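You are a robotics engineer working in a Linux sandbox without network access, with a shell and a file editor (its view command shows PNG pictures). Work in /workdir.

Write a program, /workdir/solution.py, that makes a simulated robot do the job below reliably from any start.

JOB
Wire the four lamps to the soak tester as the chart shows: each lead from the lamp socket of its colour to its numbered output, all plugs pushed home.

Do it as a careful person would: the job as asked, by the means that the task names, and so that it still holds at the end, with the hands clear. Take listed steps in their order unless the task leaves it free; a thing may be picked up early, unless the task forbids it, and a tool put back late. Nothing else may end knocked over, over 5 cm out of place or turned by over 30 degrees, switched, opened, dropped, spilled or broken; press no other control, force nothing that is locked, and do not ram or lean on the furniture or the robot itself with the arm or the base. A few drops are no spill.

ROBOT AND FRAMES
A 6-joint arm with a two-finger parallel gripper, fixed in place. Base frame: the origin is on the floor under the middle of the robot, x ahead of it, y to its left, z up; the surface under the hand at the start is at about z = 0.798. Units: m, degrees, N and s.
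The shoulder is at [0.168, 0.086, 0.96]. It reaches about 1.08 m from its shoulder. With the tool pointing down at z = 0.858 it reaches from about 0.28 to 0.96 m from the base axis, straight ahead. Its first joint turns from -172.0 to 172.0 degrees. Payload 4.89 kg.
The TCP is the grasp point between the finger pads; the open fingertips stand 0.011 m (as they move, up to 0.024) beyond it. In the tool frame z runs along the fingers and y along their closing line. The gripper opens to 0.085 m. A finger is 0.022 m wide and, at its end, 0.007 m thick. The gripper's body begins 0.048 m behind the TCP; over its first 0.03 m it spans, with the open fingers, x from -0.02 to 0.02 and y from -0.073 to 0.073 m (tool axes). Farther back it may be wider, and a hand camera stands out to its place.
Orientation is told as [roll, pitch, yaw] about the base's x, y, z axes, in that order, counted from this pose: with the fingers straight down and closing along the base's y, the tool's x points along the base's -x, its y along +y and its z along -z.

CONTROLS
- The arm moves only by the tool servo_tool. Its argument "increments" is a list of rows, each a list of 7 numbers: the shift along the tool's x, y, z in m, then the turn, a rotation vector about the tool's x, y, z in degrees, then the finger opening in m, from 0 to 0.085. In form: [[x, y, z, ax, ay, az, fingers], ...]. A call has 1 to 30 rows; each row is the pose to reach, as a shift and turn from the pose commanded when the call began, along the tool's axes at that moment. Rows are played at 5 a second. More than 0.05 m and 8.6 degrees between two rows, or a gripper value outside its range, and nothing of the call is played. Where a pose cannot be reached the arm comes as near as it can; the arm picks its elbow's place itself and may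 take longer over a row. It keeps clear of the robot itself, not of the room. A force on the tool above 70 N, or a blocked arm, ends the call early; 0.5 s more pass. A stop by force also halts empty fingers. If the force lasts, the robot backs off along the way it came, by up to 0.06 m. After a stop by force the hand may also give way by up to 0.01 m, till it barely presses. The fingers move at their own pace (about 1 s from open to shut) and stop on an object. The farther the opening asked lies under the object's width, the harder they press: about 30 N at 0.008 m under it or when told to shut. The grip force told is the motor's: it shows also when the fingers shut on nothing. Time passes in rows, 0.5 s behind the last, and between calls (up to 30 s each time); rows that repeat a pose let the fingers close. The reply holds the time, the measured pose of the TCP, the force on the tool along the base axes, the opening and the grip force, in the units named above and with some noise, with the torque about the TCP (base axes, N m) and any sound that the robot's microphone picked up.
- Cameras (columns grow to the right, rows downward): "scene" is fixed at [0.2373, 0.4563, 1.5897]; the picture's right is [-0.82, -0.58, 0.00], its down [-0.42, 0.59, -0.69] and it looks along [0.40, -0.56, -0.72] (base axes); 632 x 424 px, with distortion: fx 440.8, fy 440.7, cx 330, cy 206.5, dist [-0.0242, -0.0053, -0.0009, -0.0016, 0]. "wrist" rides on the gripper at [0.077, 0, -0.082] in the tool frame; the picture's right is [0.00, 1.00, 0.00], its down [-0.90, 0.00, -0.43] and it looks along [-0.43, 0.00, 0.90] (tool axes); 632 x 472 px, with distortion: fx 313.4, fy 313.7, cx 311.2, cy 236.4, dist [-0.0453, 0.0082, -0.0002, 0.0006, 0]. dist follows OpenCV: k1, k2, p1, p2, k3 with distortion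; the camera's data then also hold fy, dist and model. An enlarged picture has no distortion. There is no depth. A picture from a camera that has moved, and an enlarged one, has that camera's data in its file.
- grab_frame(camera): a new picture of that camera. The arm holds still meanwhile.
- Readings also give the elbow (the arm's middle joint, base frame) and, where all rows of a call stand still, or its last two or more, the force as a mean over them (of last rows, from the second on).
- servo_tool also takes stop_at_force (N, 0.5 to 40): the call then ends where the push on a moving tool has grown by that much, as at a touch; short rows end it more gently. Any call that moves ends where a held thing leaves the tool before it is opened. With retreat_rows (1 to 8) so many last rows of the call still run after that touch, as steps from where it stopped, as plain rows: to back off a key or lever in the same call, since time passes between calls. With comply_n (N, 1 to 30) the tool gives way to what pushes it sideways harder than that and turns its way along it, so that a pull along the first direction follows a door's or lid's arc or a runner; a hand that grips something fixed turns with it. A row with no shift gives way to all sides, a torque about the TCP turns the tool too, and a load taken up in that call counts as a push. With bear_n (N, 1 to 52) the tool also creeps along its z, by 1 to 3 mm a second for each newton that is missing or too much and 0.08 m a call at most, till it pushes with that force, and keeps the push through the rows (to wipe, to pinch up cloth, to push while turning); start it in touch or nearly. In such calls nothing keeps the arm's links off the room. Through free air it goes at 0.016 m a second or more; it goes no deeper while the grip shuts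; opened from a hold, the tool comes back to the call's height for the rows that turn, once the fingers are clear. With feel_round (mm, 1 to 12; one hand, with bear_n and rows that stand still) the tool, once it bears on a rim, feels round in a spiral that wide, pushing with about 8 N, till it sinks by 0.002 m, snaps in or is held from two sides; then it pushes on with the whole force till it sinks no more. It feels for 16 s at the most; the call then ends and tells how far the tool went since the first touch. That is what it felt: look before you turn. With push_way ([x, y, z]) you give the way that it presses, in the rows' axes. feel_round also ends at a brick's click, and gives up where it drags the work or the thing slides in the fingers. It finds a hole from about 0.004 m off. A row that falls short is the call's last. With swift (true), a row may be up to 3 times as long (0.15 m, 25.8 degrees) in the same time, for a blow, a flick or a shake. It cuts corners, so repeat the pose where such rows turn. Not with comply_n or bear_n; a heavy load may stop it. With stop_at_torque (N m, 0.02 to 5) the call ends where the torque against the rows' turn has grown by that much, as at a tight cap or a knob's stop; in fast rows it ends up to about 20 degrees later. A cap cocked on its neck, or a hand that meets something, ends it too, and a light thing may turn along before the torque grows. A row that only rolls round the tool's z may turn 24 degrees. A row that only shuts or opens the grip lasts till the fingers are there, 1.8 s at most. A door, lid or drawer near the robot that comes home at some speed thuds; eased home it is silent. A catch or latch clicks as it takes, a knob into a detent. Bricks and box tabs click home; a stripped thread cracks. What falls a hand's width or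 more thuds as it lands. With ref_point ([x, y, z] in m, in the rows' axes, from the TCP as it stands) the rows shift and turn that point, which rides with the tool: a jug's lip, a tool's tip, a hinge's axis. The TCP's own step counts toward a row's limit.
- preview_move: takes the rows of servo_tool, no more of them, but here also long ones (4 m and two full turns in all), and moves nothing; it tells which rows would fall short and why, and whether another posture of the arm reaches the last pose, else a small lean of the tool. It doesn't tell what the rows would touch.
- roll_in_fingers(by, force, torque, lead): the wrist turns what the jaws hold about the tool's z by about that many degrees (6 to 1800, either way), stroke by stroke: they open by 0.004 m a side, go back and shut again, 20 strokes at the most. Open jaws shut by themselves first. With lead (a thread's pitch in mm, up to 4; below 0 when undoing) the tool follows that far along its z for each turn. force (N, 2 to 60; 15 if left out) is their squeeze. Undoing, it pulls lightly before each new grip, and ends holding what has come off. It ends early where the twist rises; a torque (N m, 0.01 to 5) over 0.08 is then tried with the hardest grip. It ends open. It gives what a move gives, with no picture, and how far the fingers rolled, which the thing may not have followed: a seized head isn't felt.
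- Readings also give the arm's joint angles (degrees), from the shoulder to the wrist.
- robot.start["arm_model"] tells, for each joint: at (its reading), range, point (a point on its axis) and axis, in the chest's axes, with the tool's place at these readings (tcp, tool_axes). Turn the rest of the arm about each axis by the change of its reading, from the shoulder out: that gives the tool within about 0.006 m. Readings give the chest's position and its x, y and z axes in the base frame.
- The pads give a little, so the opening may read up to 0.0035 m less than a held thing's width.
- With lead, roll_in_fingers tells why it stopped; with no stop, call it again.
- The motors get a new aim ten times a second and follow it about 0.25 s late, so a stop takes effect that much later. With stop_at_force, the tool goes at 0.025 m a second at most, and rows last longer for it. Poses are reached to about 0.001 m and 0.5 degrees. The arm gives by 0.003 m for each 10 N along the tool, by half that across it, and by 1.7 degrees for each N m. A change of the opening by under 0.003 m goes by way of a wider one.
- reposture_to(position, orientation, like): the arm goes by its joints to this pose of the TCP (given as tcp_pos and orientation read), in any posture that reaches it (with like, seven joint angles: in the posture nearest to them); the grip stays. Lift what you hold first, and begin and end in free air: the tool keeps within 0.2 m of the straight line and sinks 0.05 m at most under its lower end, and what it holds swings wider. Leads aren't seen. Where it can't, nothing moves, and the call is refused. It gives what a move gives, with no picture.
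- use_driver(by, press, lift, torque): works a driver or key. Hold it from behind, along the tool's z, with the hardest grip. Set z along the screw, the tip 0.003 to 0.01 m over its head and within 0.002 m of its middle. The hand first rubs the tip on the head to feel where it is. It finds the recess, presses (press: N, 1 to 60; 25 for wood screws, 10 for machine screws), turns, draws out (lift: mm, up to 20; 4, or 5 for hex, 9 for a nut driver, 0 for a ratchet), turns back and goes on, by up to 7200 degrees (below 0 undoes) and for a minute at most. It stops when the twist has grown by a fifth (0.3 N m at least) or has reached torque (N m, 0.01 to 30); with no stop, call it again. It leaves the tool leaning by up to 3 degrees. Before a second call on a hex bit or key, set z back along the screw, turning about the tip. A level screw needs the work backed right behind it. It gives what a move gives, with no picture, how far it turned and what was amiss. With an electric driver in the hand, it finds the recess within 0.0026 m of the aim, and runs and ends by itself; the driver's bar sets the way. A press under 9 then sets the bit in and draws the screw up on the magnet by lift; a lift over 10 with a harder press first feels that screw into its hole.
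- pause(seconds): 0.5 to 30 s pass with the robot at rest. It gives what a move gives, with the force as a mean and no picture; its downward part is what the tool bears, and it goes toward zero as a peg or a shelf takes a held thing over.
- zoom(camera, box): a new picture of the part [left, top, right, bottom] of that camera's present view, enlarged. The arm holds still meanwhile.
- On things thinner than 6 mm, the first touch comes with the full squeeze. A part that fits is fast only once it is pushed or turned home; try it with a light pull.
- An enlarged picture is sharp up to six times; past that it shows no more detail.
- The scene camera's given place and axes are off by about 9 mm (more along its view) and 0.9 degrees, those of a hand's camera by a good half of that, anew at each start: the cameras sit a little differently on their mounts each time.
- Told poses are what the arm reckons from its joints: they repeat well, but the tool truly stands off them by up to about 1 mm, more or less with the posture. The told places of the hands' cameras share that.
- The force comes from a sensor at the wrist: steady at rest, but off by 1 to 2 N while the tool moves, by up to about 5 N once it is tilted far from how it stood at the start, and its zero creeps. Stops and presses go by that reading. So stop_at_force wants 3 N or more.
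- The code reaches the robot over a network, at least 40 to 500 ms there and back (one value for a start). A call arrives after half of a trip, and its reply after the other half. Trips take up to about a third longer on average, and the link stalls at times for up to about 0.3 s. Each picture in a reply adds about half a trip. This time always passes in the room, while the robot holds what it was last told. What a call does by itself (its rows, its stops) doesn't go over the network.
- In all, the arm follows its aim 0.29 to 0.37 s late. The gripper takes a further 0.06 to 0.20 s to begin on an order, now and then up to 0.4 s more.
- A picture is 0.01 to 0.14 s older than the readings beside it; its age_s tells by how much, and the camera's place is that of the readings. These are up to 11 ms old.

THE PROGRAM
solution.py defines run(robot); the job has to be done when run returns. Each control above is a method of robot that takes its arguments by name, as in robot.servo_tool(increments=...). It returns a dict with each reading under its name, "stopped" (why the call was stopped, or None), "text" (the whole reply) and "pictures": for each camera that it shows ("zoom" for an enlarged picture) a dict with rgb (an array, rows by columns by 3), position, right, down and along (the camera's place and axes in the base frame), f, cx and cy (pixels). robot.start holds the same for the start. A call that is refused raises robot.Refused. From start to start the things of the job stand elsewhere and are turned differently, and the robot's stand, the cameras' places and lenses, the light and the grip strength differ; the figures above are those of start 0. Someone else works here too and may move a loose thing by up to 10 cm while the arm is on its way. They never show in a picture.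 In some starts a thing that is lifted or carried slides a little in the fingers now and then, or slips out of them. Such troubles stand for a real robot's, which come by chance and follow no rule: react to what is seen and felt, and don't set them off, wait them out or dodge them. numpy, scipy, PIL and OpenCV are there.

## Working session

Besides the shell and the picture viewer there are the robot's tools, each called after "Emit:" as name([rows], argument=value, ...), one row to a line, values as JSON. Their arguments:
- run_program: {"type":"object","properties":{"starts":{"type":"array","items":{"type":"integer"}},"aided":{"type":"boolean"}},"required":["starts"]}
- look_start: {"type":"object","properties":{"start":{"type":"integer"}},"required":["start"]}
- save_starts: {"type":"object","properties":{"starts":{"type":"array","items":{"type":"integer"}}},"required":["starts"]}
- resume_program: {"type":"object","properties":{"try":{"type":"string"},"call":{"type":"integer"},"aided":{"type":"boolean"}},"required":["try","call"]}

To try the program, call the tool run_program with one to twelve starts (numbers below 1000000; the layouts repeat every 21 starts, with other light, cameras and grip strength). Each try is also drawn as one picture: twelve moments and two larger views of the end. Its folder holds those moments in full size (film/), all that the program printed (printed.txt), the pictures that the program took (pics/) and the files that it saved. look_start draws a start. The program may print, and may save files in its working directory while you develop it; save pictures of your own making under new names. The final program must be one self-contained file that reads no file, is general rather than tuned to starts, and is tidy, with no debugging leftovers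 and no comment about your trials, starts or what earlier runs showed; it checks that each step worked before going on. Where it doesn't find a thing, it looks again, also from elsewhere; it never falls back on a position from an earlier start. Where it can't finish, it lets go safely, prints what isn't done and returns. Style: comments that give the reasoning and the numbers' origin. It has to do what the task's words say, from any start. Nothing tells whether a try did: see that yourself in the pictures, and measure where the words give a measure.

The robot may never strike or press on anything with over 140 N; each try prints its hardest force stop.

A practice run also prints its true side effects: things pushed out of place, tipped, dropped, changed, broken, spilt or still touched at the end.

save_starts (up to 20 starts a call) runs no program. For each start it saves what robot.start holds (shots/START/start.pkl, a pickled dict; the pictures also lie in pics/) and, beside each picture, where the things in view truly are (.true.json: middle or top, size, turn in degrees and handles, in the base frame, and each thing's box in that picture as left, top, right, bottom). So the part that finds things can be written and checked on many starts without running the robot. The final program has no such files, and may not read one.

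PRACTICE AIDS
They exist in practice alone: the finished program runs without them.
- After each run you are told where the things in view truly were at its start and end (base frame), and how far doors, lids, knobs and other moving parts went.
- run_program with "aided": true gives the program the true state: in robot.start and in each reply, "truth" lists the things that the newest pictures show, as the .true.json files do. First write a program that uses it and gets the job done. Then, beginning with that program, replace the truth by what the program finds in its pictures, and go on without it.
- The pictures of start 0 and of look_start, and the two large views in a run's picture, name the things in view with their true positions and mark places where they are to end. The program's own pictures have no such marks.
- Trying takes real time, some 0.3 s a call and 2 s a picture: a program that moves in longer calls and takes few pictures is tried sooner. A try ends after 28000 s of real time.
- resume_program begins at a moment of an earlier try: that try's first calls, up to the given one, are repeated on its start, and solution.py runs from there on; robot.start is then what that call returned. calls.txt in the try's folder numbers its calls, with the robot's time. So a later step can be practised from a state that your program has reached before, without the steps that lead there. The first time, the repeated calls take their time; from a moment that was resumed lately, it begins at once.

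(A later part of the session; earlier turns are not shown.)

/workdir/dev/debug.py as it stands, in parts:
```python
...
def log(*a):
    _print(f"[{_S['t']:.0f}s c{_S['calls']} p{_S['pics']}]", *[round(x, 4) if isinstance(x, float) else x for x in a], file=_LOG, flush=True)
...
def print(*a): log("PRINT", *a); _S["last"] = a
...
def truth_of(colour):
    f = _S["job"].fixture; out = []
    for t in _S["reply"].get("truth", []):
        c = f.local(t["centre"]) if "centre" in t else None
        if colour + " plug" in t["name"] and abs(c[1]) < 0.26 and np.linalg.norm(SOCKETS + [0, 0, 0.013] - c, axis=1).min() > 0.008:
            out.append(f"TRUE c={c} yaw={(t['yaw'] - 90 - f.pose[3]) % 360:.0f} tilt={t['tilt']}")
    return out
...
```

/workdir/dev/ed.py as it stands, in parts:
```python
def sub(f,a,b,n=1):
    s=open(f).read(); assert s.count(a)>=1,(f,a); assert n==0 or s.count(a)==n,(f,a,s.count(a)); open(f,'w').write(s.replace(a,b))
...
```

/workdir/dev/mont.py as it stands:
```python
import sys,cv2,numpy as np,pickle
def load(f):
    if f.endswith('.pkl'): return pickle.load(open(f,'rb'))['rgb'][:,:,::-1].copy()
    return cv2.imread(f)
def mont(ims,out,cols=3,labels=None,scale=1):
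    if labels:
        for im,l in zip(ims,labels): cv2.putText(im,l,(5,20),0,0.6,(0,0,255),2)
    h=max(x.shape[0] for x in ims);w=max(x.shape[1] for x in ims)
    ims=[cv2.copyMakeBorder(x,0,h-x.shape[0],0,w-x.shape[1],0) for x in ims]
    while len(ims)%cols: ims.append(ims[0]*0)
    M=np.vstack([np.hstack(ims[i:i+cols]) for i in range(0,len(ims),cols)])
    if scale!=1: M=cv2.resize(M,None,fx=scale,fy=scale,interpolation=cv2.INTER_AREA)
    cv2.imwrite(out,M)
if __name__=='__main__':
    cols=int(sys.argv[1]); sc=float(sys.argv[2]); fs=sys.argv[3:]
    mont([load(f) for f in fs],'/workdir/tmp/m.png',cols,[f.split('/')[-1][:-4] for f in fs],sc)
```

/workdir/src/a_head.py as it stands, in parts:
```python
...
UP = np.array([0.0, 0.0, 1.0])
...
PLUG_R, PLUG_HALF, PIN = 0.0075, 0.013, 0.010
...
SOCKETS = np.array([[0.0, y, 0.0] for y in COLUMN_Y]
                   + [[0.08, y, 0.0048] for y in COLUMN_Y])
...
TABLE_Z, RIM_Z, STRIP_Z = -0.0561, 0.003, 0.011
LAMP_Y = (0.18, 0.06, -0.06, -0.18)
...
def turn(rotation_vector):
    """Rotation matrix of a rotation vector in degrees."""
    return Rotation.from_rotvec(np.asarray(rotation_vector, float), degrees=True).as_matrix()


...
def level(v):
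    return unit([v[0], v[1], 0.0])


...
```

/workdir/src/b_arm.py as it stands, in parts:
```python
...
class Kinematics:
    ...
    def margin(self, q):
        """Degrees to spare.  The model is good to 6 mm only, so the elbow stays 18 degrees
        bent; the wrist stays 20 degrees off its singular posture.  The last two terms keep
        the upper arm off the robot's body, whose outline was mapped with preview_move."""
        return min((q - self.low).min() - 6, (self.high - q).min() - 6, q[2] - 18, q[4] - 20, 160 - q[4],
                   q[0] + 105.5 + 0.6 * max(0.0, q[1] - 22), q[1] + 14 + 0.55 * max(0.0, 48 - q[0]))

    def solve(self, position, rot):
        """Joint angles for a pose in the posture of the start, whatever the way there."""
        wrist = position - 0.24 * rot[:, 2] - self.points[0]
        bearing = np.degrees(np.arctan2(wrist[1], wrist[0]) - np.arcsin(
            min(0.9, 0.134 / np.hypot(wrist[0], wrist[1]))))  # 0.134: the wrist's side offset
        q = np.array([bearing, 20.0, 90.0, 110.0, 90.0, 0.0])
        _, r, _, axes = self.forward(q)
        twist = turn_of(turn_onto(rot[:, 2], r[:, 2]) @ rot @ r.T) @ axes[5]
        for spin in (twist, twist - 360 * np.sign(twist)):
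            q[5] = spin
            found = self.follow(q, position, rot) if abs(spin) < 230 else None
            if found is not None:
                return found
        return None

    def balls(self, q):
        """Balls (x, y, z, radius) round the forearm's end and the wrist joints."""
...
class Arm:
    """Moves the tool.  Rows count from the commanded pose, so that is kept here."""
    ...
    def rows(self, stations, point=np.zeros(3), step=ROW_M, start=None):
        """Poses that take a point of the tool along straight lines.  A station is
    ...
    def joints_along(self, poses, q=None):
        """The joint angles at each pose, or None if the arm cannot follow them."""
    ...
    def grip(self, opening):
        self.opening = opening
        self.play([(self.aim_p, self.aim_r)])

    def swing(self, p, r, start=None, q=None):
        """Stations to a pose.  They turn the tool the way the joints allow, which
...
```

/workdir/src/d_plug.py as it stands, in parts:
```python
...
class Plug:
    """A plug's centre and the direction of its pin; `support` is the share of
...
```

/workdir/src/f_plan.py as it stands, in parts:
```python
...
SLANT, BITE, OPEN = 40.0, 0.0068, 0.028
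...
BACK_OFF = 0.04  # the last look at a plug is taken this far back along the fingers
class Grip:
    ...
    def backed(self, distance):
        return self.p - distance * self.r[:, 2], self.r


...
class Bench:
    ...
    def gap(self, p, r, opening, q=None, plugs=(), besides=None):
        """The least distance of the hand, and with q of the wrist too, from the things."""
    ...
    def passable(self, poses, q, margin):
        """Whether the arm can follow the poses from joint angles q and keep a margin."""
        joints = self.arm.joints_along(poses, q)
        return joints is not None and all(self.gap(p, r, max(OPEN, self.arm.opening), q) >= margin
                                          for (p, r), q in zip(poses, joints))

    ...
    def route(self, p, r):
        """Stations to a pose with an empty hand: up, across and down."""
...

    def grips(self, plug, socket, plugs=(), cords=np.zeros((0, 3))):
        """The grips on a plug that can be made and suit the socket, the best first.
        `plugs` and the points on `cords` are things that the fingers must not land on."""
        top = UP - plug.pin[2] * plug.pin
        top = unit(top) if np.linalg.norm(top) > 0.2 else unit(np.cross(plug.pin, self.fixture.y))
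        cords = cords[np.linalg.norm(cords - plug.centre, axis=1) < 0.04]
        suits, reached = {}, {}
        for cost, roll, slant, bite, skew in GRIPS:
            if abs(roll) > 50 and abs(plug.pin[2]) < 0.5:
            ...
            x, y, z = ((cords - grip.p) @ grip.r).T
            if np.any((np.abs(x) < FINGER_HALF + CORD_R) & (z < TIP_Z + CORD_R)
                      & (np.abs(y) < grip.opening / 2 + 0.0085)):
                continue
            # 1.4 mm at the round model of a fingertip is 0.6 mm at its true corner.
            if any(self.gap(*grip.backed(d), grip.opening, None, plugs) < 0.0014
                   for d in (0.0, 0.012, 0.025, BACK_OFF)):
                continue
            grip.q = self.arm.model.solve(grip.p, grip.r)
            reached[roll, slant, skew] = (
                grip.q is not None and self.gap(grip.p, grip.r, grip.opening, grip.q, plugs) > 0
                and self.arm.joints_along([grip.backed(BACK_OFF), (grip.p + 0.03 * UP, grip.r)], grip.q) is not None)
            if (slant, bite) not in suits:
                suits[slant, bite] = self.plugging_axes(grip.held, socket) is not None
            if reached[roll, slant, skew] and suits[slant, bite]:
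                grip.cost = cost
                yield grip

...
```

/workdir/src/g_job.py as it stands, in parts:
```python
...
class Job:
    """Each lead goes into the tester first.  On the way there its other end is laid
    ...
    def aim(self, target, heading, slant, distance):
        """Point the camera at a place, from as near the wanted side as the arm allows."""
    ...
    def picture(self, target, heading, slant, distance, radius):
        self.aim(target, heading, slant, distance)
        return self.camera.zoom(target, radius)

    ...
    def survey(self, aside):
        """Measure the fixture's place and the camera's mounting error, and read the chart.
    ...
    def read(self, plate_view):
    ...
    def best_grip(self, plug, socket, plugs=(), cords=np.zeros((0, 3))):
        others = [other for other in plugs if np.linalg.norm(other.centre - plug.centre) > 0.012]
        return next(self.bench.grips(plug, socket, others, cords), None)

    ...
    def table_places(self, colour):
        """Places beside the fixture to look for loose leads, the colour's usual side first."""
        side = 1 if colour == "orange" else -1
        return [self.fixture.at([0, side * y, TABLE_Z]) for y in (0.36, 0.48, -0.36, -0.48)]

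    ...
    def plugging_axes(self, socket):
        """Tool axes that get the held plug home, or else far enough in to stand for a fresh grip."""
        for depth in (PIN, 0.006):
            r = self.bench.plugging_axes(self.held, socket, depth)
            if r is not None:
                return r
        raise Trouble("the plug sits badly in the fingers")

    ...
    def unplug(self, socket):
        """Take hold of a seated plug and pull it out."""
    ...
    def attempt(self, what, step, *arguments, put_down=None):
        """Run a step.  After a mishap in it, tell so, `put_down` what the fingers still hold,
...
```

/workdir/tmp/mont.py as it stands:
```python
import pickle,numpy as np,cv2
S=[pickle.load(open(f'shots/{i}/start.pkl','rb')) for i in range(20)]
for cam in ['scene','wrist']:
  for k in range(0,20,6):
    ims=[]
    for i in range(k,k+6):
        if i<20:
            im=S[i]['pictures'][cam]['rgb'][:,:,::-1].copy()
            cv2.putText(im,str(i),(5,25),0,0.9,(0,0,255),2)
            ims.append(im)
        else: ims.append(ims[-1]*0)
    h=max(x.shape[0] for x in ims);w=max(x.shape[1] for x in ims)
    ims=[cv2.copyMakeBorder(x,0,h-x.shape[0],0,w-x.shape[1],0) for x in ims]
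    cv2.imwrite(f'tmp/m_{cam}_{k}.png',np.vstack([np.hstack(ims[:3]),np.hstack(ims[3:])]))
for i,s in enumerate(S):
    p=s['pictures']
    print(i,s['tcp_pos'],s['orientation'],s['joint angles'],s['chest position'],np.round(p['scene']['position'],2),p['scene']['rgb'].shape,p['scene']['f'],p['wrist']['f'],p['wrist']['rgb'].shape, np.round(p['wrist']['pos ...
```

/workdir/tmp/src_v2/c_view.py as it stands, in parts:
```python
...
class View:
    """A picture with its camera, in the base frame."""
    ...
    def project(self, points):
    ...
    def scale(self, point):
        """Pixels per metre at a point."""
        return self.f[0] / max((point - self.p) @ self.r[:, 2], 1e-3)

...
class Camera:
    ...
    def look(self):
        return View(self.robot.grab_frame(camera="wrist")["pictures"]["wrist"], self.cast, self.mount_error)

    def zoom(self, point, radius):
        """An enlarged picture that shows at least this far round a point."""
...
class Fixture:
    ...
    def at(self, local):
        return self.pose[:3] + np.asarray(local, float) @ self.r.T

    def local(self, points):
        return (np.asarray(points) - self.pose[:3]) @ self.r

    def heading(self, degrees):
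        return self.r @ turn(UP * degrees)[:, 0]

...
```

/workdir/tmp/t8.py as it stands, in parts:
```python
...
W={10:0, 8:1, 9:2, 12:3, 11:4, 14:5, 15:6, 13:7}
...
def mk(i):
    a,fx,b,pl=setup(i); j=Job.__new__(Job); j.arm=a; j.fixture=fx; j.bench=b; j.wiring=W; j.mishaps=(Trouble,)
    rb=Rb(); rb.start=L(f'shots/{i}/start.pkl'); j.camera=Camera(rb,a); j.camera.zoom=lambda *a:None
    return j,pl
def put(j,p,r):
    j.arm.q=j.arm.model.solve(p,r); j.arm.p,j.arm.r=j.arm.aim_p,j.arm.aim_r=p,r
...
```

```bash
cd /workdir && cat dev/build.sh dev/conf.py dev/debug.py dev/ev.sh; cat tmp/t8.py tmp/t11.py; cat tmp/t5.py
```

```text
#!/bin/bash
cd /workdir
if [ "$1" = clean ]; then cat src/*.py | grep -v '# DEV$' > solution.py; else cat src/*.py dev/conf.py $1 dev/debug.py > solution.py; fi
python3 -c "compile(open('solution.py').read(),'s','exec')" && wc -l solution.py


TRACE_IN = ["wire", "pick", "take", "lay", "plug_in", "unplug", "set_down", "press_home", "move_by_cord", "lay_out", "inspect", "fetch_from_lamps"]
TRACE_OUT = ["hanging"]
Job.TIME_LIMIT = 1800


# ======== development tracing (not part of the final program)
import time as _time
np.set_printoptions(precision=3, suppress=True, linewidth=200)
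_S = {"t": 0.0, "pics": 0, "calls": 0, "job": None, "t0": _time.time()}
def log(*a):
    _print(f"[{_S['t']:.0f}s c{_S['calls']} p{_S['pics']}]", *[round(x, 4) if isinstance(x, float) else x for x in a], file=_LOG, flush=True)
import builtins as _b
_print = _b.print; _LOG = open("log.txt", "w")
def print(*a): log("PRINT", *a); _S["last"] = a
class _Robot:
    def __init__(self, robot): self._r = robot; self.start = robot.start; self.Refused = robot.Refused
    def __getattr__(self, name):
        def call(**kw):
            reply = getattr(self._r, name)(**kw)
            _S["reply"] = reply if name != "preview_move" else _S.get("reply"); _S["calls"] += 1; _S["t"] = reply.get("time_s", _S["t"]); _S["pics"] += len(reply.get("pictures") or {})
            if reply.get("stopped"): log("STOP", reply["stopped"])
            if "out of reach" in reply["text"]: log("REACH", [l for l in reply["text"].splitlines() if "reach" in l])
            if "would fall short" in reply: log("PREVIEW", reply["would fall short"][:150])
            for line in reply["text"].splitlines():
                if any(w in line for w in ("sound", "click", "thud", "heard")): log("SOUND", line[:200])
            return reply
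        return call
def _show(x):
    f = _S["job"].fixture
    if isinstance(x, Grip): return f"Grip(c={f.local(x.plug.centre)} pin={x.plug.pin @ f.r} cost={x.cost:.1f} held={x.held.centre*1e3} {np.degrees(np.arccos(x.held.pin[2])):.0f})"
    if isinstance(x, Plug): return f"Plug(c={f.local(x.centre)} pin={x.pin @ f.r} s={x.support:.2f})"
    if isinstance(x, np.ndarray) and x.size > 9 or isinstance(x, View) or callable(x): return "."
    if isinstance(x, (list, tuple)): return "[" + " ".join(_show(y) for y in x) + "]"
    return str(x)
def truth_of(colour):
    f = _S["job"].fixture; out = []
    for t in _S["reply"].get("truth", []):
        c = f.local(t["centre"]) if "centre" in t else None
        if colour + " plug" in t["name"] and abs(c[1]) < 0.26 and np.linalg.norm(SOCKETS + [0, 0, 0.013] - c, axis=1).min() > 0.008:
            out.append(f"TRUE c={c} yaw={(t['yaw'] - 90 - f.pose[3]) % 360:.0f} tilt={t['tilt']}")
    return out
def truth_near(c):
    f = _S["job"].fixture
    return [f"TRUE c={f.local(t['centre'])} yaw={(t['yaw'] - 90 - f.pose[3]) % 180:.0f} tilt={t['tilt']}" for t in _S["reply"].get("truth", []) if "plug" in t["name"] and np.linalg.norm(t["centre"] - c) < 0.03]
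def _trace(name, result=False):
    inner = getattr(Job, name)
    def outer(self, *a, **k):
        _S["job"] = self
        if not result: log(">", name, *[_show(x) for x in a])
        out = inner(self, *a, **k)
        if result: log("<", name, _show(out))
        return out
    setattr(Job, name, outer)
for _n in TRACE_IN: _trace(_n)
for _n in TRACE_OUT: _trace(_n, True)
_read = Job.read
def _read2(self, v):
    log("CAL", list(np.round(self.fixture.pose, 5).tolist()), list(np.round(self.camera.mount_error, 5).tolist()), self.camera.cast.tolist())
    _read(self, v)
    log("CHART", self.wiring, self.fixture.local(self.bench.chart.origin), np.degrees(np.arcsin(self.bench.chart.r[:, 0] @ self.fixture.x)))
Job.read = _read2
_run = run
def run(robot):
    try: _run(_Robot(robot))
    finally: log("END real", round(_time.time() - _S["t0"])); _print(*_S.get("last", ""))
#!/bin/bash
# ev.sh run from to : condensed events
awk -v a=$2 -v b=$3 '{t=substr($1,2)+0; if ($1 ~ /^\[[0-9]+s$/ && t>=a && t<=b) print}' /workdir/runs/$1/log.txt | grep -vE "$4] push|] ring|] table|> take|heard: snap$|] inspect|< hanging" | sed -E 's/ +/ /g; s/\[ /[/g; s/ \]/]/g; s/held=[^)]*\] /sl/; s/Plug//g; s/TRUE //g; s/\(the readings.*//' | cut -c1-${5:-170}
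exec(open('tmp/t5.py').read().split("if __name__")[0])
def log(*a): pass
W={10:0, 8:1, 9:2, 12:3, 11:4, 14:5, 15:6, 13:7}
def play(self,poses,**o):
    j=self.joints_along(poses)
    if j is None: raise Trouble('MOCK unreachable')
    self.q=j[-1]; self.p,self.r=self.aim_p,self.aim_r=poses[-1]; return True
Arm.play=play; Arm.allows=lambda s,p:True; Arm.rest=lambda s,t:None
Job.has_plug=lambda s:True; Job.hanging=lambda s,c,h:h
def mk(i):
    a,fx,b,pl=setup(i); j=Job.__new__(Job); j.arm=a; j.fixture=fx; j.bench=b; j.wiring=W; j.mishaps=(Trouble,)
    rb=Rb(); rb.start=L(f'shots/{i}/start.pkl'); j.camera=Camera(rb,a); j.camera.zoom=lambda *a:None
    return j,pl
def put(j,p,r):
    j.arm.q=j.arm.model.solve(p,r); j.arm.p,j.arm.r=j.arm.aim_p,j.arm.aim_r=p,r
if __name__=='__main__':
  for i in map(int,sys.argv[1:]):
    j,pl=mk(i); fx=j.fixture; t=time.time(); bad=Counter(); n=0
    for out in range(15,7,-1):
        j.bench.seated={s for o in range(out+1,16) for s in (o,W[o])}
        col=j.colour(out)[0]
        def tr(name,f,*a):
            try: f(*a); return True
            except Trouble as e: bad[f'{name} {e}']+=1; return False
        for c,p in pl:
            if c!=col: continue
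            g=j.best_grip(p,out,[o for _,o in pl])
            if g is None or g.cost>4: continue
            if out not in (15,14,12,10,9,8): continue
            n+=1; nm=f'o{out}({fx.local(p.centre)[0]:.2f},{fx.local(p.centre)[1]:.2f})'
            put(j,g.p,g.r); j.held=g.held; j.arm.opening=0
            tr(nm+' lay',j.lay,out,0)
    print(i,n,round(time.time()-t),dict(bad),flush=True)
exec(open("tmp/t8.py").read().rsplit("if __na"+"me__",1)[0])
Arm.feel=lambda s,p,r,f: not s.play(s.rows([(p,r)]))
Job.has_anything=lambda s:True
for i in map(int,sys.argv[1:]):
    j,pl=mk(i); fx=j.fixture; t=time.time(); bad=Counter(); n=0
    def tr(name,f,*a):
        try: f(*a); return True
        except Trouble as e: bad[f'{name} {e}']+=1; return False
    sd=j.set_down
    def nosd(y): bad['layout fell back']+=1
    tr('s',j.aim,fx.at([.04,0,0]),0,12,.42)
    for h,s,d in ((-90, 12, 0.42), (-75, 45, 0.19), (0, 45, 0.36)): tr('cal',j.aim,fx.at([.06,0,0]),h,s,d)
    tr('chart',j.aim,fx.at([0.21, -0.04, 0.03]),0,38,.46)
    rng=np.random.default_rng(i); lanes=[]
    for out in range(15,7,-1):
        j.bench.seated={s for o in range(out+1,16) for s in (o,W[o])}
        col=j.colour(out); sg=1 if col=='orange' else -1
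        for place in j.table_places(col)[:2]: tr(f'table{fx.local(place)[1]:.2f}',j.aim,place,90*np.sign(fx.local(place)[1]),18,.35)
        for near in (1,0):
            y=sg*rng.uniform(.28,.49); x=rng.uniform(-.22,-.05) if near else rng.uniform(.08,.24)
            p=Plug(fx.at([x,y,TABLE_Z+PLUG_R]),fx.heading(180*near+rng.uniform(-15,15))); nm=f'o{out}({x:.2f},{y:.2f})'
            tr(f'table',j.aim,j.table_places(col)[0],90*sg,18,.35)
            g=j.best_grip(p,out)
            if g is None: bad[nm+' nogrip']+=1; continue
            j.arm.opening=g.opening
            if not tr(nm+' travel',j.travel,*g.backed(BACK_OFF)): continue
            if not tr(nm+' in',j.arm.move,[(g.p,g.r)]): continue
            j.held=g.held; j.arm.opening=0
            if tr(nm+' lay',j.lay,out,0) and near:
                j.set_down=nosd; j.lanes=list(sg*np.arange(.32,.55,.02)); tr(nm+' layout',j.lay_out); j.set_down=sd
        j.bench.seated.add(out); ly=min(LAMP_Y,key=lambda y:abs(y-SOCKETS[out,1]))
        for dy,hd in ((-.025,130),(.02,175)):
            c=fx.at([-.10,ly+dy,STRIP_Z+PLUG_R]); nm=f'o{out} {dy} {hd}'
            tr(nm+' top',j.picture,fx.at([-.07,SOCKETS[out,1],STRIP_Z]),0,10,.33,.15)
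            tr(nm+' side',j.picture,c,-110,45,.21,.07)
            g=j.best_grip(Plug(c,fx.heading(hd)),W[out])
            if g is None: bad[nm+' nogrip']+=1; continue
            j.arm.opening=g.opening
            if not tr(nm+' travel',j.travel,*g.backed(BACK_OFF)): continue
            if not tr(nm+' in',j.arm.move,[(g.p,g.r)]): continue
            j.held=g.held; j.arm.opening=0; n+=1
            if tr(nm+' carry',j.carry_to,W[out],out):
                tr(nm+' lineup',j.arm.move,[(fx.sockets[W[out]]-.01*UP,j.plugging_axes(W[out]))],j.held.tip)
            j.withdraw=lambda:None; j.set_down(SOCKETS[out,1]); del j.withdraw
            if fx.local(j.arm.aim_p)[0]>-.05: bad[nm+' setdown']+=1
            j.withdraw()
    print(i,n,round(time.time()-t),dict(bad),flush=True)
exec(open('dev/lib.py').read())
F=L('tmp/F.pkl')
class Rb: pass
def setup(i):
    rb=Rb(); rb.start=L(f'shots/{i}/start.pkl'); a=Arm(rb)
    v=SV(i,'wrist'); f,n=find_fixture(v,.798)
    pose=F[i].copy()
    if f is not None and np.linalg.norm(f.pose[:2]-pose[:2])<.05: pose=f.pose.copy()
    pose[2]=0.7954; pose[3]=45*round(pose[3]/45); fx=Fixture(pose)
    b=Bench(a,fx,Chart(fx,[0.15,0,0]))
    pl={}
    for cam in ('scene','wrist'):
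        for t in json.load(open(f'shots/{i}/pics/000_{cam}.true.json'))['things']:
            if 'lead' in t['name']: lead=np.array(t['centre'])
            else:
                c=np.array(t['centre']); c[2]=0.7468; p=np.array([np.sin(np.radians(t['yaw'])),-np.cos(np.radians(t['yaw'])),0]); p*=np.sign(p@(c-lead))
                pl[tuple(c)]=(t['name'][0],Plug(c,p))
    return a,fx,b,sorted(pl.values(),key=lambda x:fx.local(x[1].centre)[1])
if __name__=='__main__':
  for i in range(20):
    a,fx,b,pl=setup(i); t=time.time()
    print('start',i,len(pl),'J1',fx.local(a.model.points[0]))
    for col in 'bo':
        for near in (1,0):
            out=[]
            for c,p in pl:
                if c!=col or (p.pin@fx.x<0)!=near: continue
                g=next(b.grips(p,12,[o for _,o in pl if o is not p]),None); l=fx.local(p.centre)
                out.append(f'({l[0]:+.2f},{l[1]:+.2f}) '+('--- ' if g is None else f'{g.cost:.1f} '))
            print('  ',col,'near' if near else 'far ',*out)
    g=Grip(Plug([0,0,0],[1,0,0]),UP)
    print('   axes',[None if (r:=b.plugging_axes(g.held,s)) is None else round(np.degrees(np.arctan2(r[:,2]@fx.y,r[:,2]@fx.x))) for s in range(16)],round(time.time()-t,1))
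```

```bash
cd /workdir && nproc && cat dev/lib.py && dev/build.sh && for i in 0 3 9 10 16 17; do (python3 tmp/t11.py $i > tmp/o11_$i.txt 2>&1 &) ; done; sleep 45; cat tmp/o11_*.txt
```

```text
2
import pickle,time,json,glob,sys,os
for f in sorted(glob.glob('/workdir/src/*.py')): exec(compile(open(f).read(),f,'exec'))
np.set_printoptions(precision=4,suppress=True,linewidth=170)
sys.path.insert(0,'/workdir/dev')
from mont import mont
def L(f): return pickle.load(open(f,'rb'))
def LP(f):
    P=json.load(open(f[:-4]+'.json')); P['rgb']=cv2.imread(f[:-4]+'.png')[:,:,::-1]; return P
def draw(im,view,plug,c=(0,255,0),s=1):
    pts=outline(plug,view.p)[0]
    for u in (view.project(pts)+.5)*s-.5: cv2.circle(im,(int(u[0]*16),int(u[1]*16)),10,c,-1,cv2.LINE_AA,4)
    u=(view.project(plug.tip)+.5)*s-.5; cv2.circle(im,(int(u[0]),int(u[1])),2,(0,0,255),-1)
def bgr(v): return np.ascontiguousarray(np.clip(v.rgb[:,:,::-1],0,255)).astype(np.uint8)
def SV(i,cam):
    P=L(f'shots/{i}/start.pkl')['pictures'][cam]; return View(P,colour_cast(P))
import re
def logfile(d): return (glob.glob(d+'/log.txt')+glob.glob(d+'/*/log.txt')+[d+'/printed.txt'])[0]
class Run:
    def __init__(s,d):
        s.d='/workdir/runs/'+d if not d.startswith('/') else d
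        l=[x for x in open(logfile(s.d)) if ' CAL ' in x][-1]
        a=[np.array(eval(x)) for x in re.findall(r'\[[^\[\]]*,[^\[\]]*\]',l)]
        s.fx=Fixture(a[0]); s.me=a[1]; s.cast=a[2]
        s.files=sorted(glob.glob(s.d+'/pics/*.png'),key=lambda f:(int(os.path.basename(f).split('_')[0]),f))[2:]
    def p(s,n):
        "n-th picture the program took (1-based, as in the log)"
        return View(LP(s.files[n-1]),s.cast,s.me)
1808 solution.py
0 16 42 {'o15(0.21,0.28) nogrip': 1, 'o11(0.19,0.49) travel no clear way to the next place': 1, 'o10(0.16,0.43) travel no clear way to the next place': 1, 'o9(0.17,0.36) travel no clear way to the next place': 1}
```

```bash
cd /workdir && sleep 10; cat tmp/o11_*.txt; cat > tmp/t12.py <<'E'
exec(open("tmp/t8.py").read().rsplit("if __na"+"me__",1)[0])
j,pl=mk(0); fx=j.fixture; a=j.arm
j.aim(fx.at([.04,0,0]),0,12,.42)
j.aim(j.table_places('orange')[0],90,18,.35); print('view q',a.q)
p=Plug(fx.at([.17,.36,TABLE_Z+PLUG_R]),fx.heading(0))
for hd in (-15,-5,0,5,15):
    p=Plug(fx.at([.17,.36,TABLE_Z+PLUG_R]),fx.heading(hd))
    g=j.best_grip(p,9); print(hd,g.cost,g.q,a.model.solve(*g.backed(BACK_OFF)), j.bench.route(*g.backed(BACK_OFF)) is not None)
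    P,R=g.backed(BACK_OFF)
    for h in (.06,.11):
        ends=[(a.aim_p+max(0,fx.pose[2]+h-a.aim_p[2])*UP,a.aim_r),(P+(fx.pose[2]+h-P[2])*UP,R)]
        sw=a.swing(*ends[1],start=ends[0],q=a.q)
        print('  ',h,sw and len(sw), sw and j.bench.passable(a.rows(sw,start=ends[0]),a.q,.01), sw and a.joints_along(a.rows(sw,start=ends[0]))[-1])
E
python3 tmp/t12.py
```

```text
0 16 42 {'o15(0.21,0.28) nogrip': 1, 'o11(0.19,0.49) travel no clear way to the next place': 1, 'o10(0.16,0.43) travel no clear way to the next place': 1, 'o9(0.17,0.36) travel no clear way to the next place': 1}
10 16 48 {'o15(-0.18,0.48) lay MOCK unreachable': 1, 'layout fell back': 1, 'o11(0.13,0.41) travel no clear way to the next place': 1, 'o9(-0.18,0.31) lay no clear way to lift the lead': 1, 'o9(0.21,0.42) lay no clear way to lift the lead': 1, 'o8(-0.19,-0.35) lay no clear way to lift the lead': 1, 'o8(0.17,-0.37) lay no clear way to lift the lead': 1}
17 16 52 {'layout fell back': 1, 'o11(0.14,0.32) travel no clear way to the next place': 1, 'o10(0.19,0.33) travel no clear way to the next place': 1}
3 16 58 {'layout fell back': 2, 'o11(0.08,0.44) travel no clear way to the next place': 1}
view q [ -8.7141   7.355  103.2436 109.4503  82.5892 -98.792 ]
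-15 1.5 [   1.7348   47.7534  109.5869  197.1119  100.8911 -167.2198] [   2.5704   42.3803  114.1802  196.2051  101.425  -166.5646] True
   0.06 1 True [   2.5716   34.4703  114.5271  188.6417  101.4257 -166.5634]
   0.11 1 True [   2.5717   28.3735  113.7845  181.8024  101.4258 -166.5633]
-5 1.5 [  -1.4295   47.3434  111.4733  199.7563   92.3436 -177.3082] [  -1.2434   41.8198  116.4556  199.209    92.4655 -177.1675] False
   0.06 None None None
   0.11 None None None
0 1.5 [ -3.063   47.1469 112.1226 200.2235  87.9929 177.6833] [ -3.2238  41.5628 117.2277 199.7401  87.8876 177.5617] False
   0.06 None None None
   0.11 None None None
5 1.5 [  -4.6959   46.9457  112.5649  200.0977   83.6582 -187.3515] [  -5.2052   41.318   117.7402  199.601    83.327  -187.7409] False
   0.06 None None None
   0.11 None None None
15 1.5 [ -7.8519  46.5444 112.8093 198.046   75.241  162.3536] [ -9.0217  40.8558 117.9591 197.2598  74.5117 161.4061] True
   0.06 4 True [ -9.0228  32.5387 118.2781 189.2606  74.5113 161.4047]
   0.11 4 True [ -9.0228  26.1246 117.4794 182.0477  74.5113 161.4047]
```

```bash
cd /workdir && cat dev/ed.py && python3 - <<'E'
exec(open('dev/ed.py').read())
sub(B,"""            if found is not None:
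                return found
        return None

    def balls""","""            if found is not None and self.margin(found) > 0:
                return found
        return None

    def balls""")
E
for i in 10 16; do (python3 tmp/t11.py $i > tmp/o11_$i.txt 2>&1 &) ; done; sleep 40; cat tmp/o11_10.txt tmp/o11_16.txt
```

```text
def sub(f,a,b,n=1):
    s=open(f).read(); assert s.count(a)>=1,(f,a); assert n==0 or s.count(a)==n,(f,a,s.count(a)); open(f,'w').write(s.replace(a,b))
def cut(f,a,b,new=''):
    s=open(f).read(); i=s.index(a); j=s.index(b,i) if b else len(s); open(f,'w').write(s[:i]+new+s[j:])
A,B,C,D,E,F,G=['/workdir/src/'+n for n in ('a_head.py','b_arm.py','c_view.py','d_plug.py','e_chart.py','f_plan.py','g_job.py')]
10 16 18 {'o15(-0.18,0.48) lay MOCK unreachable': 1, 'layout fell back': 1, 'o9(-0.18,0.31) lay no clear way to lift the lead': 1, 'o9(0.21,0.42) lay no clear way to lift the lead': 1, 'o8(-0.19,-0.35) lay no clear way to lift the lead': 1, 'o8(0.17,-0.37) lay no clear way to lift the lead': 1}
16 16 101 {'layout fell back': 5, 'o11(0.19,0.37) travel no clear way to the next place': 1, 'o10(0.10,0.45) travel no clear way to the next place': 1, 'o8(0.23,-0.28) travel no clear way to the next place': 1}
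```

```bash
cd /workdir && cat > tmp/t12.py <<'E'
exec(open("tmp/t8.py").read().rsplit("if __na"+"me__",1)[0])
j,pl=mk(16); fx=j.fixture; a=j.arm
print('J1',fx.local(a.model.points[0]),fx.pose)
j.aim(fx.at([.04,0,0]),0,12,.42)
for x,y,s in ((.19,.37,1),(.1,.45,1),(.23,-.28,-1)):
  j.aim(j.table_places('orange' if s>0 else 'blue')[0],90*s,18,.35); print('view q',a.q)
  for hd in (-15,-5,0,5,15):
    p=Plug(fx.at([x,y,TABLE_Z+PLUG_R]),fx.heading(hd))
    g=j.best_grip(p,9)
    if g is None: print(hd,'nogrip'); continue
    ok=j.bench.route(*g.backed(BACK_OFF)) is not None
    print(hd,g.cost,g.q,a.model.solve(*g.backed(BACK_OFF)), ok)
    P,R=g.backed(BACK_OFF)
    if not ok:
      for h in (.06,.11):
        ends=[(a.aim_p+max(0,fx.pose[2]+h-a.aim_p[2])*UP,a.aim_r),(P+(fx.pose[2]+h-P[2])*UP,R)]
        sw=a.swing(*ends[1],start=ends[0],q=a.q)
        print('  ',h,a.model.solve(*ends[1]),sw and len(sw), sw and j.bench.passable(a.rows(sw,start=ends[0]),a.q,.01), sw and a.joints_along(a.rows(sw,start=ends[0]))[-1], sw and [round(j.bench.gap(p,r,OPEN,q),3) for (p,r),q in zip(a.rows(sw,start=ends[0]),a.joints_along(a.rows(sw,start=ends[0])))])
E
python3 tmp/t12.py
```

```text
J1 [-0.5075  0.1497  0.1646] [  0.3131  -0.4647   0.7954 -45.    ]
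view q [-42.3466   6.6157 104.4896 111.4545  82.513  -87.311 ]
-15 1.0 [ -31.0669   50.61    104.4271  195.2345  109.6545 -158.3063] [ -29.6593   45.6108  108.8624  194.2755  110.5592 -157.1577] True
-5 1.5 [ -34.3471   48.8027  106.5488  195.2782  100.212  -168.0505] [ -33.5885   43.4739  111.2579  194.5509  100.6984 -167.4584] True
0 2.611111111111111 [ -32.984    49.0182  105.4304  193.3087  104.2531 -163.02  ] [ -31.9482   43.7814  109.8934  192.3246  104.9016 -162.1852] True
5 2.611111111111111 [ -34.4348   48.7841  106.6095  195.3323  100.1557 -168.1188] [ -33.6798   43.4533  111.3205  194.6061  100.6399 -167.5297] True
15 2.611111111111111 [-43.5153  47.5851 109.5343 195.6799  74.8408 161.8292] [-44.6706  41.9667 114.729  195.0046  74.1227 160.8899] True
view q [-42.3466   6.6157 104.4896 111.4545  82.513  -87.311 ]
-15 0.0 [ -18.8809   51.3412  110.7879  204.0362  120.2665 -150.6908] [ -16.6042   46.7463  114.8393  202.4745  121.7888 -148.709 ] True
-5 0.5 [ -22.5647   49.4353  114.1736  207.1861  109.7094 -160.4941] [ -20.9613   44.4486  118.7466  206.3421  110.8104 -159.2516] True
0 1.0 [ -24.6896   47.6221  115.3496  205.1315  103.9695 -165.0822] [ -23.533    42.3302  119.9907  204.2611  104.7441 -164.1958] True
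5 1.6111111111111112 [ -22.656    49.4179  114.257   207.2758  109.6465 -160.5644] [ -21.0556   44.4294  118.8333  206.4357  110.7459 -159.3251] True
15 2.7222222222222223 [ -22.7526   49.4065  114.3182  207.3504  109.5798 -160.6386] [ -21.1559   44.4163  118.8986  206.5155  110.6772 -159.4034] True
view q [-98.3708  27.0189  78.901  111.9473  94.4732  36.4068]
-15 4.833333333333334 [-95.0175  57.1743  77.8091 155.153   53.5214 121.7041] [-96.9227  52.5031  81.6424 152.9713  52.8853 119.4611] True
-5 3.3333333333333335 [-97.9126  60.1227  74.7771 148.929   41.4997 108.4453] [-100.2497   55.9786   78.0885  145.495    40.9844  104.9865] True
0 2.111111111111111 [-95.2398  57.6218  80.5249 163.77    52.9218 128.4972] [-97.2283  52.7716  85.0708 162.0795  52.0854 126.2219] True
5 1.5 [-93.9307  56.6963  81.2564 165.0671  57.9848 133.9989] [-95.693   51.6904  85.9149 163.7173  57.1968 132.1308] False
   0.06 [-95.6928  45.9787  85.8234 157.9125  57.198  132.1295] 1 True [-95.6931  45.9784  85.824  157.9142  57.1973 132.1306] [0.165, 0.148, 0.132, 0.115, 0.095, 0.077, 0.064, 0.053, 0.046, 0.048, 0.043, 0.04]
   0.11 [-95.6928  41.707   84.8041 152.6216  57.198  132.1295] 1 True [-95.6931  41.7064  84.805  152.6233  57.1973 132.1306] [0.168, 0.154, 0.142, 0.128, 0.112, 0.099, 0.089, 0.079, 0.072, 0.072, 0.066, 0.051]
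15 1.1111111111111112 [-97.9836  60.2359  74.4866 148.6739  41.4826 108.3412] [-100.317    56.0975   77.7946  145.244    40.9711  104.8858] True
```

```bash
cd /workdir && cat > tmp/t12.py <<'E'
exec(open("tmp/t8.py").read().rsplit("if __na"+"me__",1)[0])
j,pl=mk(16); fx=j.fixture; a=j.arm
j.aim(fx.at([.04,0,0]),0,12,.42)
for x,y,s in ((.23,-.28,-1),):
    j.aim(j.table_places('orange' if s>0 else 'blue')[0],90*s,18,.35); print('view q',a.q)
    p=Plug(fx.at([x,y,TABLE_Z+PLUG_R]),fx.heading(5))
    g=j.best_grip(p,9)
    P,R=g.backed(BACK_OFF)
    for d in (0,.012,.025,.04):
        P,R=g.backed(d); q=a.model.solve(P,R); print(d,j.bench.gap(P,R,g.opening,q),j.bench.gap(P,R,g.opening))
    for u in (.01,.02,.03,.05):
        q=a.model.solve(P+u*UP,R); print(u,j.bench.gap(P+u*UP,R,g.opening,q))
E
python3 tmp/t12.py
```

```text
view q [-98.3707  27.019   78.9009 111.9473  94.4732  36.4068]
0 0.0003039408474009922 0.0015215372184264764
0.012 -0.0005756160356314502 0.008541314012806007
0.025 -0.003494239567472336 0.006340743452486648
0.04 -0.002659671237108585 0.008057507727827568
0.01 0.0026093452931137406
0.02 0.00906912218811197
0.03 0.016384228895161078
0.05 0.032675262698749784
```

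```bash
cd /workdir && python3 - <<'E'
exec(open('dev/ed.py').read())
sub(F,"""            grip.q = self.arm.model.solve(grip.p, grip.r)
            reached[roll, slant, skew] = (
                grip.q is not None and self.gap(grip.p, grip.r, grip.opening, grip.q, plugs) > 0
                and self.arm.joints_along([grip.backed(BACK_OFF), (grip.p + 0.03 * UP, grip.r)], grip.q) is not None)
""","""            if (roll, slant, skew) not in reached:
                reached[roll, slant, skew] = self.within_reach(grip)
""")
sub(F,"""    def grips(self, plug""","""    def within_reach(self, grip):
        \"\"\"Whether the arm can come to a grip and lift from it, with a little to spare.\"\"\"
        model, behind = self.arm.model, grip.backed(BACK_OFF)[0]
        q = model.solve(grip.p, grip.r)
        poses = [(p, grip.r) for p in (grip.p, (grip.p + behind) / 2, behind, behind + 0.05 * UP, grip.p + 0.03 * UP)]
        joints = q is not None and self.arm.joints_along(poses, q)
        return bool(joints) and all(model.margin(q) > 2 and self.gap(*pose, grip.opening, q) > 0.0012
                                    for pose, q in zip(poses, joints))

    def grips(self, plug""")
E
cat > tmp/t13.py <<'E'
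exec(open("tmp/t8.py").read().rsplit("if __na"+"me__",1)[0])
j,pl=mk(10); fx=j.fixture; a=j.arm
print('J1',fx.local(a.model.points[0]),fx.pose)
for out,x,y,hd in ((9,-.18,.31,180),(8,-.19,-.35,180),(15,-.18,.48,180)):
    j.bench.seated={s for o in range(out+1,16) for s in (o,W[o])}
    p=Plug(fx.at([x,y,TABLE_Z+PLUG_R]),fx.heading(hd))
    g=j.best_grip(p,out); put(j,g.p,g.r); j.held=g.held; a.opening=0; print(out,'q',a.q)
    final=j.plugging_axes(out); h=level(final[:,2]); print(' heading',np.degrees(np.arctan2(h@fx.y,h@fx.x)))
    r=turn(np.cross(UP,h)*30)@final
    for tries in range(3):
        X,aside=j.LANDINGS[tries]
        target = fx.at([X, min(LAMP_Y, key=lambda y: abs(y - SOCKETS[out, 1])) + aside, STRIP_Z])
        hang=.058*h-.21*UP; above=np.r_[(target - hang)[:2], fx.pose[2] + j.CARRY_Z]
        m=a.model.margin; a.model.margin=lambda q:1
        q=a.model.solve(above-r@j.held.centre,r); q2=a.model.solve(above-.06*UP-r@j.held.centre,r); del a.model.margin
        print('  ',fx.local(above),q,q is not None and m(q),q2)
E
python3 tmp/t13.py
```

```text
J1 [-0.5038  0.167   0.1646] [ 0.5344  0.2382  0.7954 45.    ]
9 q [ 45.9809  33.4673 110.9768  94.4602  89.2476   0.6357]
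 heading -59.99999999999999
   [-0.139   0.2152  0.3   ] [ 37.5578 -23.0449 113.976   97.0626  97.9217  52.1376] -3.3016771022767015 [ 37.5591 -22.068  122.2222 106.2848  97.9219  52.139 ]
   [-0.129   0.2052  0.3   ] [ 36.0847 -21.8583 113.3327  97.8076  97.7621  50.6593] -1.3048837490094645 [ 36.0859 -20.822  121.5303 107.0407  97.7622  50.6606]
   [-0.144   0.2502  0.3   ] [ 43.5724 -22.1156 113.2154  96.3655  98.5182  58.1847] -5.680424666568793 [ 43.5737 -21.1377 121.4458 105.5731  98.5183  58.1861]
8 q [-10.7284  51.3912  78.2719  95.8115 129.2735 -43.3259]
 heading -68.00000000000001
   [-0.1317  0.2188  0.3   ] [ 38.9458 -20.7322 112.2507  96.2718  98.8121  61.5841] -1.7523578003775562 [ 38.9466 -19.8173 120.4881 105.4238  98.8122  61.5849]
   [-0.1217  0.2088  0.3   ] [ 37.4944 -19.5918 111.5935  96.9775  98.6893  60.1209] 0.18632081998512806 [ 37.495  -18.5946 119.7705 106.1516  98.6894  60.1215]
   [-0.1367  0.2538  0.3   ] [ 44.7098 -19.7931 111.4327  95.4784  99.243   67.4042] -3.9834935803581706 [ 44.7105 -18.8555 119.6443 104.6275  99.2431  67.4048]
15 q [63.1604 39.4685 99.1068 90.0347 76.1856 11.9116]
 heading -59.99999999999999
   [-0.139  -0.1448  0.3   ] [-11.3412 -10.2649 106.1417 105.8687  90.6318   3.6076] 36.37277627638461 [-11.3411  -8.6993 113.7853 115.0778  90.6318   3.6078]
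   [-0.129  -0.1548  0.3   ] [-10.968   -8.2148 104.448  106.2208  90.6965   3.9753] 38.21757392534553 [-10.9679  -6.6157 112.0127 115.3845  90.6965   3.9754]
   [-0.144  -0.1098  0.3   ] [ -9.0665 -13.9719 108.9952 104.9828  91.0254   5.8482] 31.414660192418786 [ -9.0662 -12.5055 116.796  114.2501  91.0255   5.8485]
```

```bash
cd /workdir && ls dev runs | head -80 && cat dev/pics.py dev/mont.py && cat tmp/a18.py tmp/b8.py
```

```text
dev:
base.py
brief.sh
build.sh
conf.py
debug.py
e1.py
e10.py
e11.py
e12.py
e13.py
e2.py
e3.py
e4.py
e5.py
e6.py
e7.py
e8.py
e9.py
ed.py
ev.sh
land.py
lib.py
lint.py
mont.py
pics.py

runs:
002_start1
003_start0
004_start0
005_start0
006_start0
007_start0
008_start0
009_start0
009_start3
010_start0
010_start1
010_start4
010_start6
011_start0
011_start4
012_start0
012_start4
013_start0
013_start1
013_start4
013_start6
014_start0
014_start1
014_start3
014_start4
014_start6
014_start7
015_start0
015_start1
015_start12
015_start13
015_start2
015_start3
015_start4
015_start5
015_start6
015_start7
015_start8
015_start9
016_start0
016_start1
016_start4
016_start6
017_start0
017_start1
017_start12
017_start14
017_start18
017_start2
017_start4
017_start5
017_start6
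exec(open('/workdir/dev/lib.py').read())
# pics.py RUN cols scale n n n ...   (or RUN:n)
d=sys.argv[1]; cols=int(sys.argv[2]); sc=float(sys.argv[3]); ims=[];lab=[]
for a in sys.argv[4:]:
    dd,n=(a.split(':') if ':' in a else (d,a))
    R=Run(dd); ims.append(cv2.imread(R.files[int(n)-1])); lab.append(a)
mont(ims,'/workdir/tmp/m.png',cols,lab,sc)
import sys,cv2,numpy as np,pickle
def load(f):
    if f.endswith('.pkl'): return pickle.load(open(f,'rb'))['rgb'][:,:,::-1].copy()
    return cv2.imread(f)
def mont(ims,out,cols=3,labels=None,scale=1):
    if labels:
        for im,l in zip(ims,labels): cv2.putText(im,l,(5,20),0,0.6,(0,0,255),2)
    h=max(x.shape[0] for x in ims);w=max(x.shape[1] for x in ims)
    ims=[cv2.copyMakeBorder(x,0,h-x.shape[0],0,w-x.shape[1],0) for x in ims]
    while len(ims)%cols: ims.append(ims[0]*0)
    M=np.vstack([np.hstack(ims[i:i+cols]) for i in range(0,len(ims),cols)])
    if scale!=1: M=cv2.resize(M,None,fx=scale,fy=scale,interpolation=cv2.INTER_AREA)
    cv2.imwrite(out,M)
if __name__=='__main__':
    cols=int(sys.argv[1]); sc=float(sys.argv[2]); fs=sys.argv[3:]
    mont([load(f) for f in fs],'/workdir/tmp/m.png',cols,[f.split('/')[-1][:-4] for f in fs],sc)
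exec(open("tmp/t8.py").read().rsplit("if __na"+"me__",1)[0])
rows=[]
for f in sorted(glob.glob(f'runs/{sys.argv[2]}_start*/log.txt'))[int(sys.argv[1])::2]:
    ls=[l for l in open(f).read().splitlines() if re.match(r'\[\d+s',l)]; d=f.split('/')[1]; st=int(d.split('start')[1])
    r=Run(d); j,_=mk(st); fx=j.fixture=j.bench.fixture=r.fx; j.bench.chart=Chart(fx,[.15,0,0]); lay=None; seated=set()
    for i,l in enumerate(ls):
        p=int(re.search(r' p(\d+)\]',l)[1]); t=int(l[1:l.index('s')])
        if t>2500: break
        m=re.search(r'> lay (\d+) (\d+)',l)
        if m: lay=(int(m[1]),int(m[2])%6,'unplug' not in ' '.join(ls[max(0,i-6):i]))
        if '> plug_in' in l: last=int(l.split()[-1])
        if 'heard: snap' in l: seated.add(last)
        if '> unplug' in l: seated.discard(int(l.split()[-1]))
        if 'PRINT' in l: lay=None
        if '] top' in l and lay:
            out=lay[0]; colour=j.colour(out); top=r.p(p); plug=None; j.bench.seated=set(seated)
            sockets=[j.bench.plug_in(s) for s in seated|set(range(8))]; lines=[]
            for pixel,hw in thick_spots(top,colour):
                ray=top.rays(pixel)[0]; line=top.p+ray*(fx.pose[2]+np.arange(0.0,0.035,0.003)[:,None]-top.p[2])/ray[2]
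                if hw>.6*PLUG_R*top.scale(line[5]) and not in_line(top,ray,sockets,.02): lines.append((line,hw/PLUG_R/top.scale(line[5])))
            if '] side' in ls[i+1]:
                side=r.p(p+1); line=min(lines,key=lambda l:np.linalg.norm(side.project(l[0][5])-side.size/2))[0]
                plug=plug_at([top,side],colour,line)
            g=plug and j.best_grip(plug,W[out])
            spot=max(lines,key=lambda l:l[1],default=None)
            rows.append((*lay,st,p,plug and (fx.local(plug.centre),plug.pin@fx.r),g and g.cost,spot and (fx.local(spot[0][5]),round(spot[1],2)))); lay=None
pickle.dump(rows,open(f'tmp/land{sys.argv[1]}.pkl','wb'))
import pickle,numpy as np
np.set_printoptions(precision=0,suppress=True,linewidth=220)
rows=pickle.load(open('tmp/land0.pkl','rb'))+pickle.load(open('tmp/land1.pkl','rb'))
LY=(0.18, 0.06, -0.06, -0.18); LAND=((-0.11, -0.015), (-0.10, -0.025), (-0.115, 0.02), (-0.09, -0.02), (-0.125, -0.02), (-0.10, 0.025))
for out in range(15,7,-1):
    sy=.21-.06*(out-8); ly=min(LY,key=lambda y:abs(y-sy))
    for idx,fresh in ((0,True),(1,False)):
        s=[]
        for o,i,fr,st,p,plug,cost,spot in rows:
            if o==out and i==idx and fr==fresh:
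                c=plug[0] if plug else spot[0] if spot else None
                s.append('none' if c is None else f"{'' if cost is not None else '*'}({c[0]*1e3:.0f},{(c[1]-ly)*1e3:+.0f}"+(f",{np.degrees(np.arctan2(plug[1][1],plug[1][0]))%360:.0f})" if plug else ")"))
        print(out,'sock%+.0f'%((sy-ly)*1e3),LAND[idx],' '.join(s))
```

```bash
cd /workdir && cat > dev/e14.py <<'E'


def scene_zoom(self, point, half=0.19):
    v = View(self.start["pictures"]["scene"]); c = v.project(point); s = half * v.scale(point)
    w, h = s * 1.49, s
    x0, y0 = np.clip(c[0] - w, 0, 632 - 2 * w), np.clip(c[1] - h, 0, 424 - 2 * h)
    self.arm.robot.zoom(camera="scene", box=[int(x0), int(y0), int(x0 + 2 * w), int(y0 + 2 * h)])
_go = Job.go
def go2(self, stations, point=np.zeros(3), step=Arm.ROW_M):
    if not getattr(self, "film", False) or len(stations) != 4: return _go(self, stations, point, step)
    mid = self.fixture.at([-0.06, -0.18, 0.11])
    scene_zoom(self, mid); self.camera.look(); log("film0", truth_of("blue"))
    for i, s in enumerate(stations):
        _go(self, [s], point, step); scene_zoom(self, mid); self.camera.look(); log("film", i + 1, truth_of("blue"))
Job.go = go2
_hanging = Job.hanging
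def hanging2(self, colour, hang):
    scene_zoom(self, self.fixture.at([-0.1, -0.18, 0.17]))
    h = _hanging(self, colour, hang); log("HANG", h @ self.fixture.r, hang @ self.fixture.r, truth_of("blue")); return h
Job.hanging = hanging2
def work(self):
    self.survey(0); self.film = True
    self.attempt("a", self.first_end, 15, None, 0, put_down=self.lay_out)
    self.picture(self.fixture.at([-0.07, -0.21, STRIP_Z]), 0, 10, 0.33, 0.15); log("RESULT", truth_of("blue"))
    if 15 in self.bench.seated:
        self.attempt("b", self.first_end, 15, 15, 0, put_down=self.lay_out)
        self.picture(self.fixture.at([-0.07, -0.21, STRIP_Z]), 0, 10, 0.33, 0.15); log("RESULT", truth_of("blue"))
    self.film = False
    if 15 in self.bench.seated:
        self.attempt("c", self.press_home, 15)
        self.unplug(15); self.attempt("d", self.lay_out)
        self.aim(self.table_places("blue")[0], -90, 18, 0.35); self.camera.look(); log("LAID", self.lanes[:3])
Job.work = work
E
dev/build.sh dev/e14.py
```

```text
1848 solution.py
```

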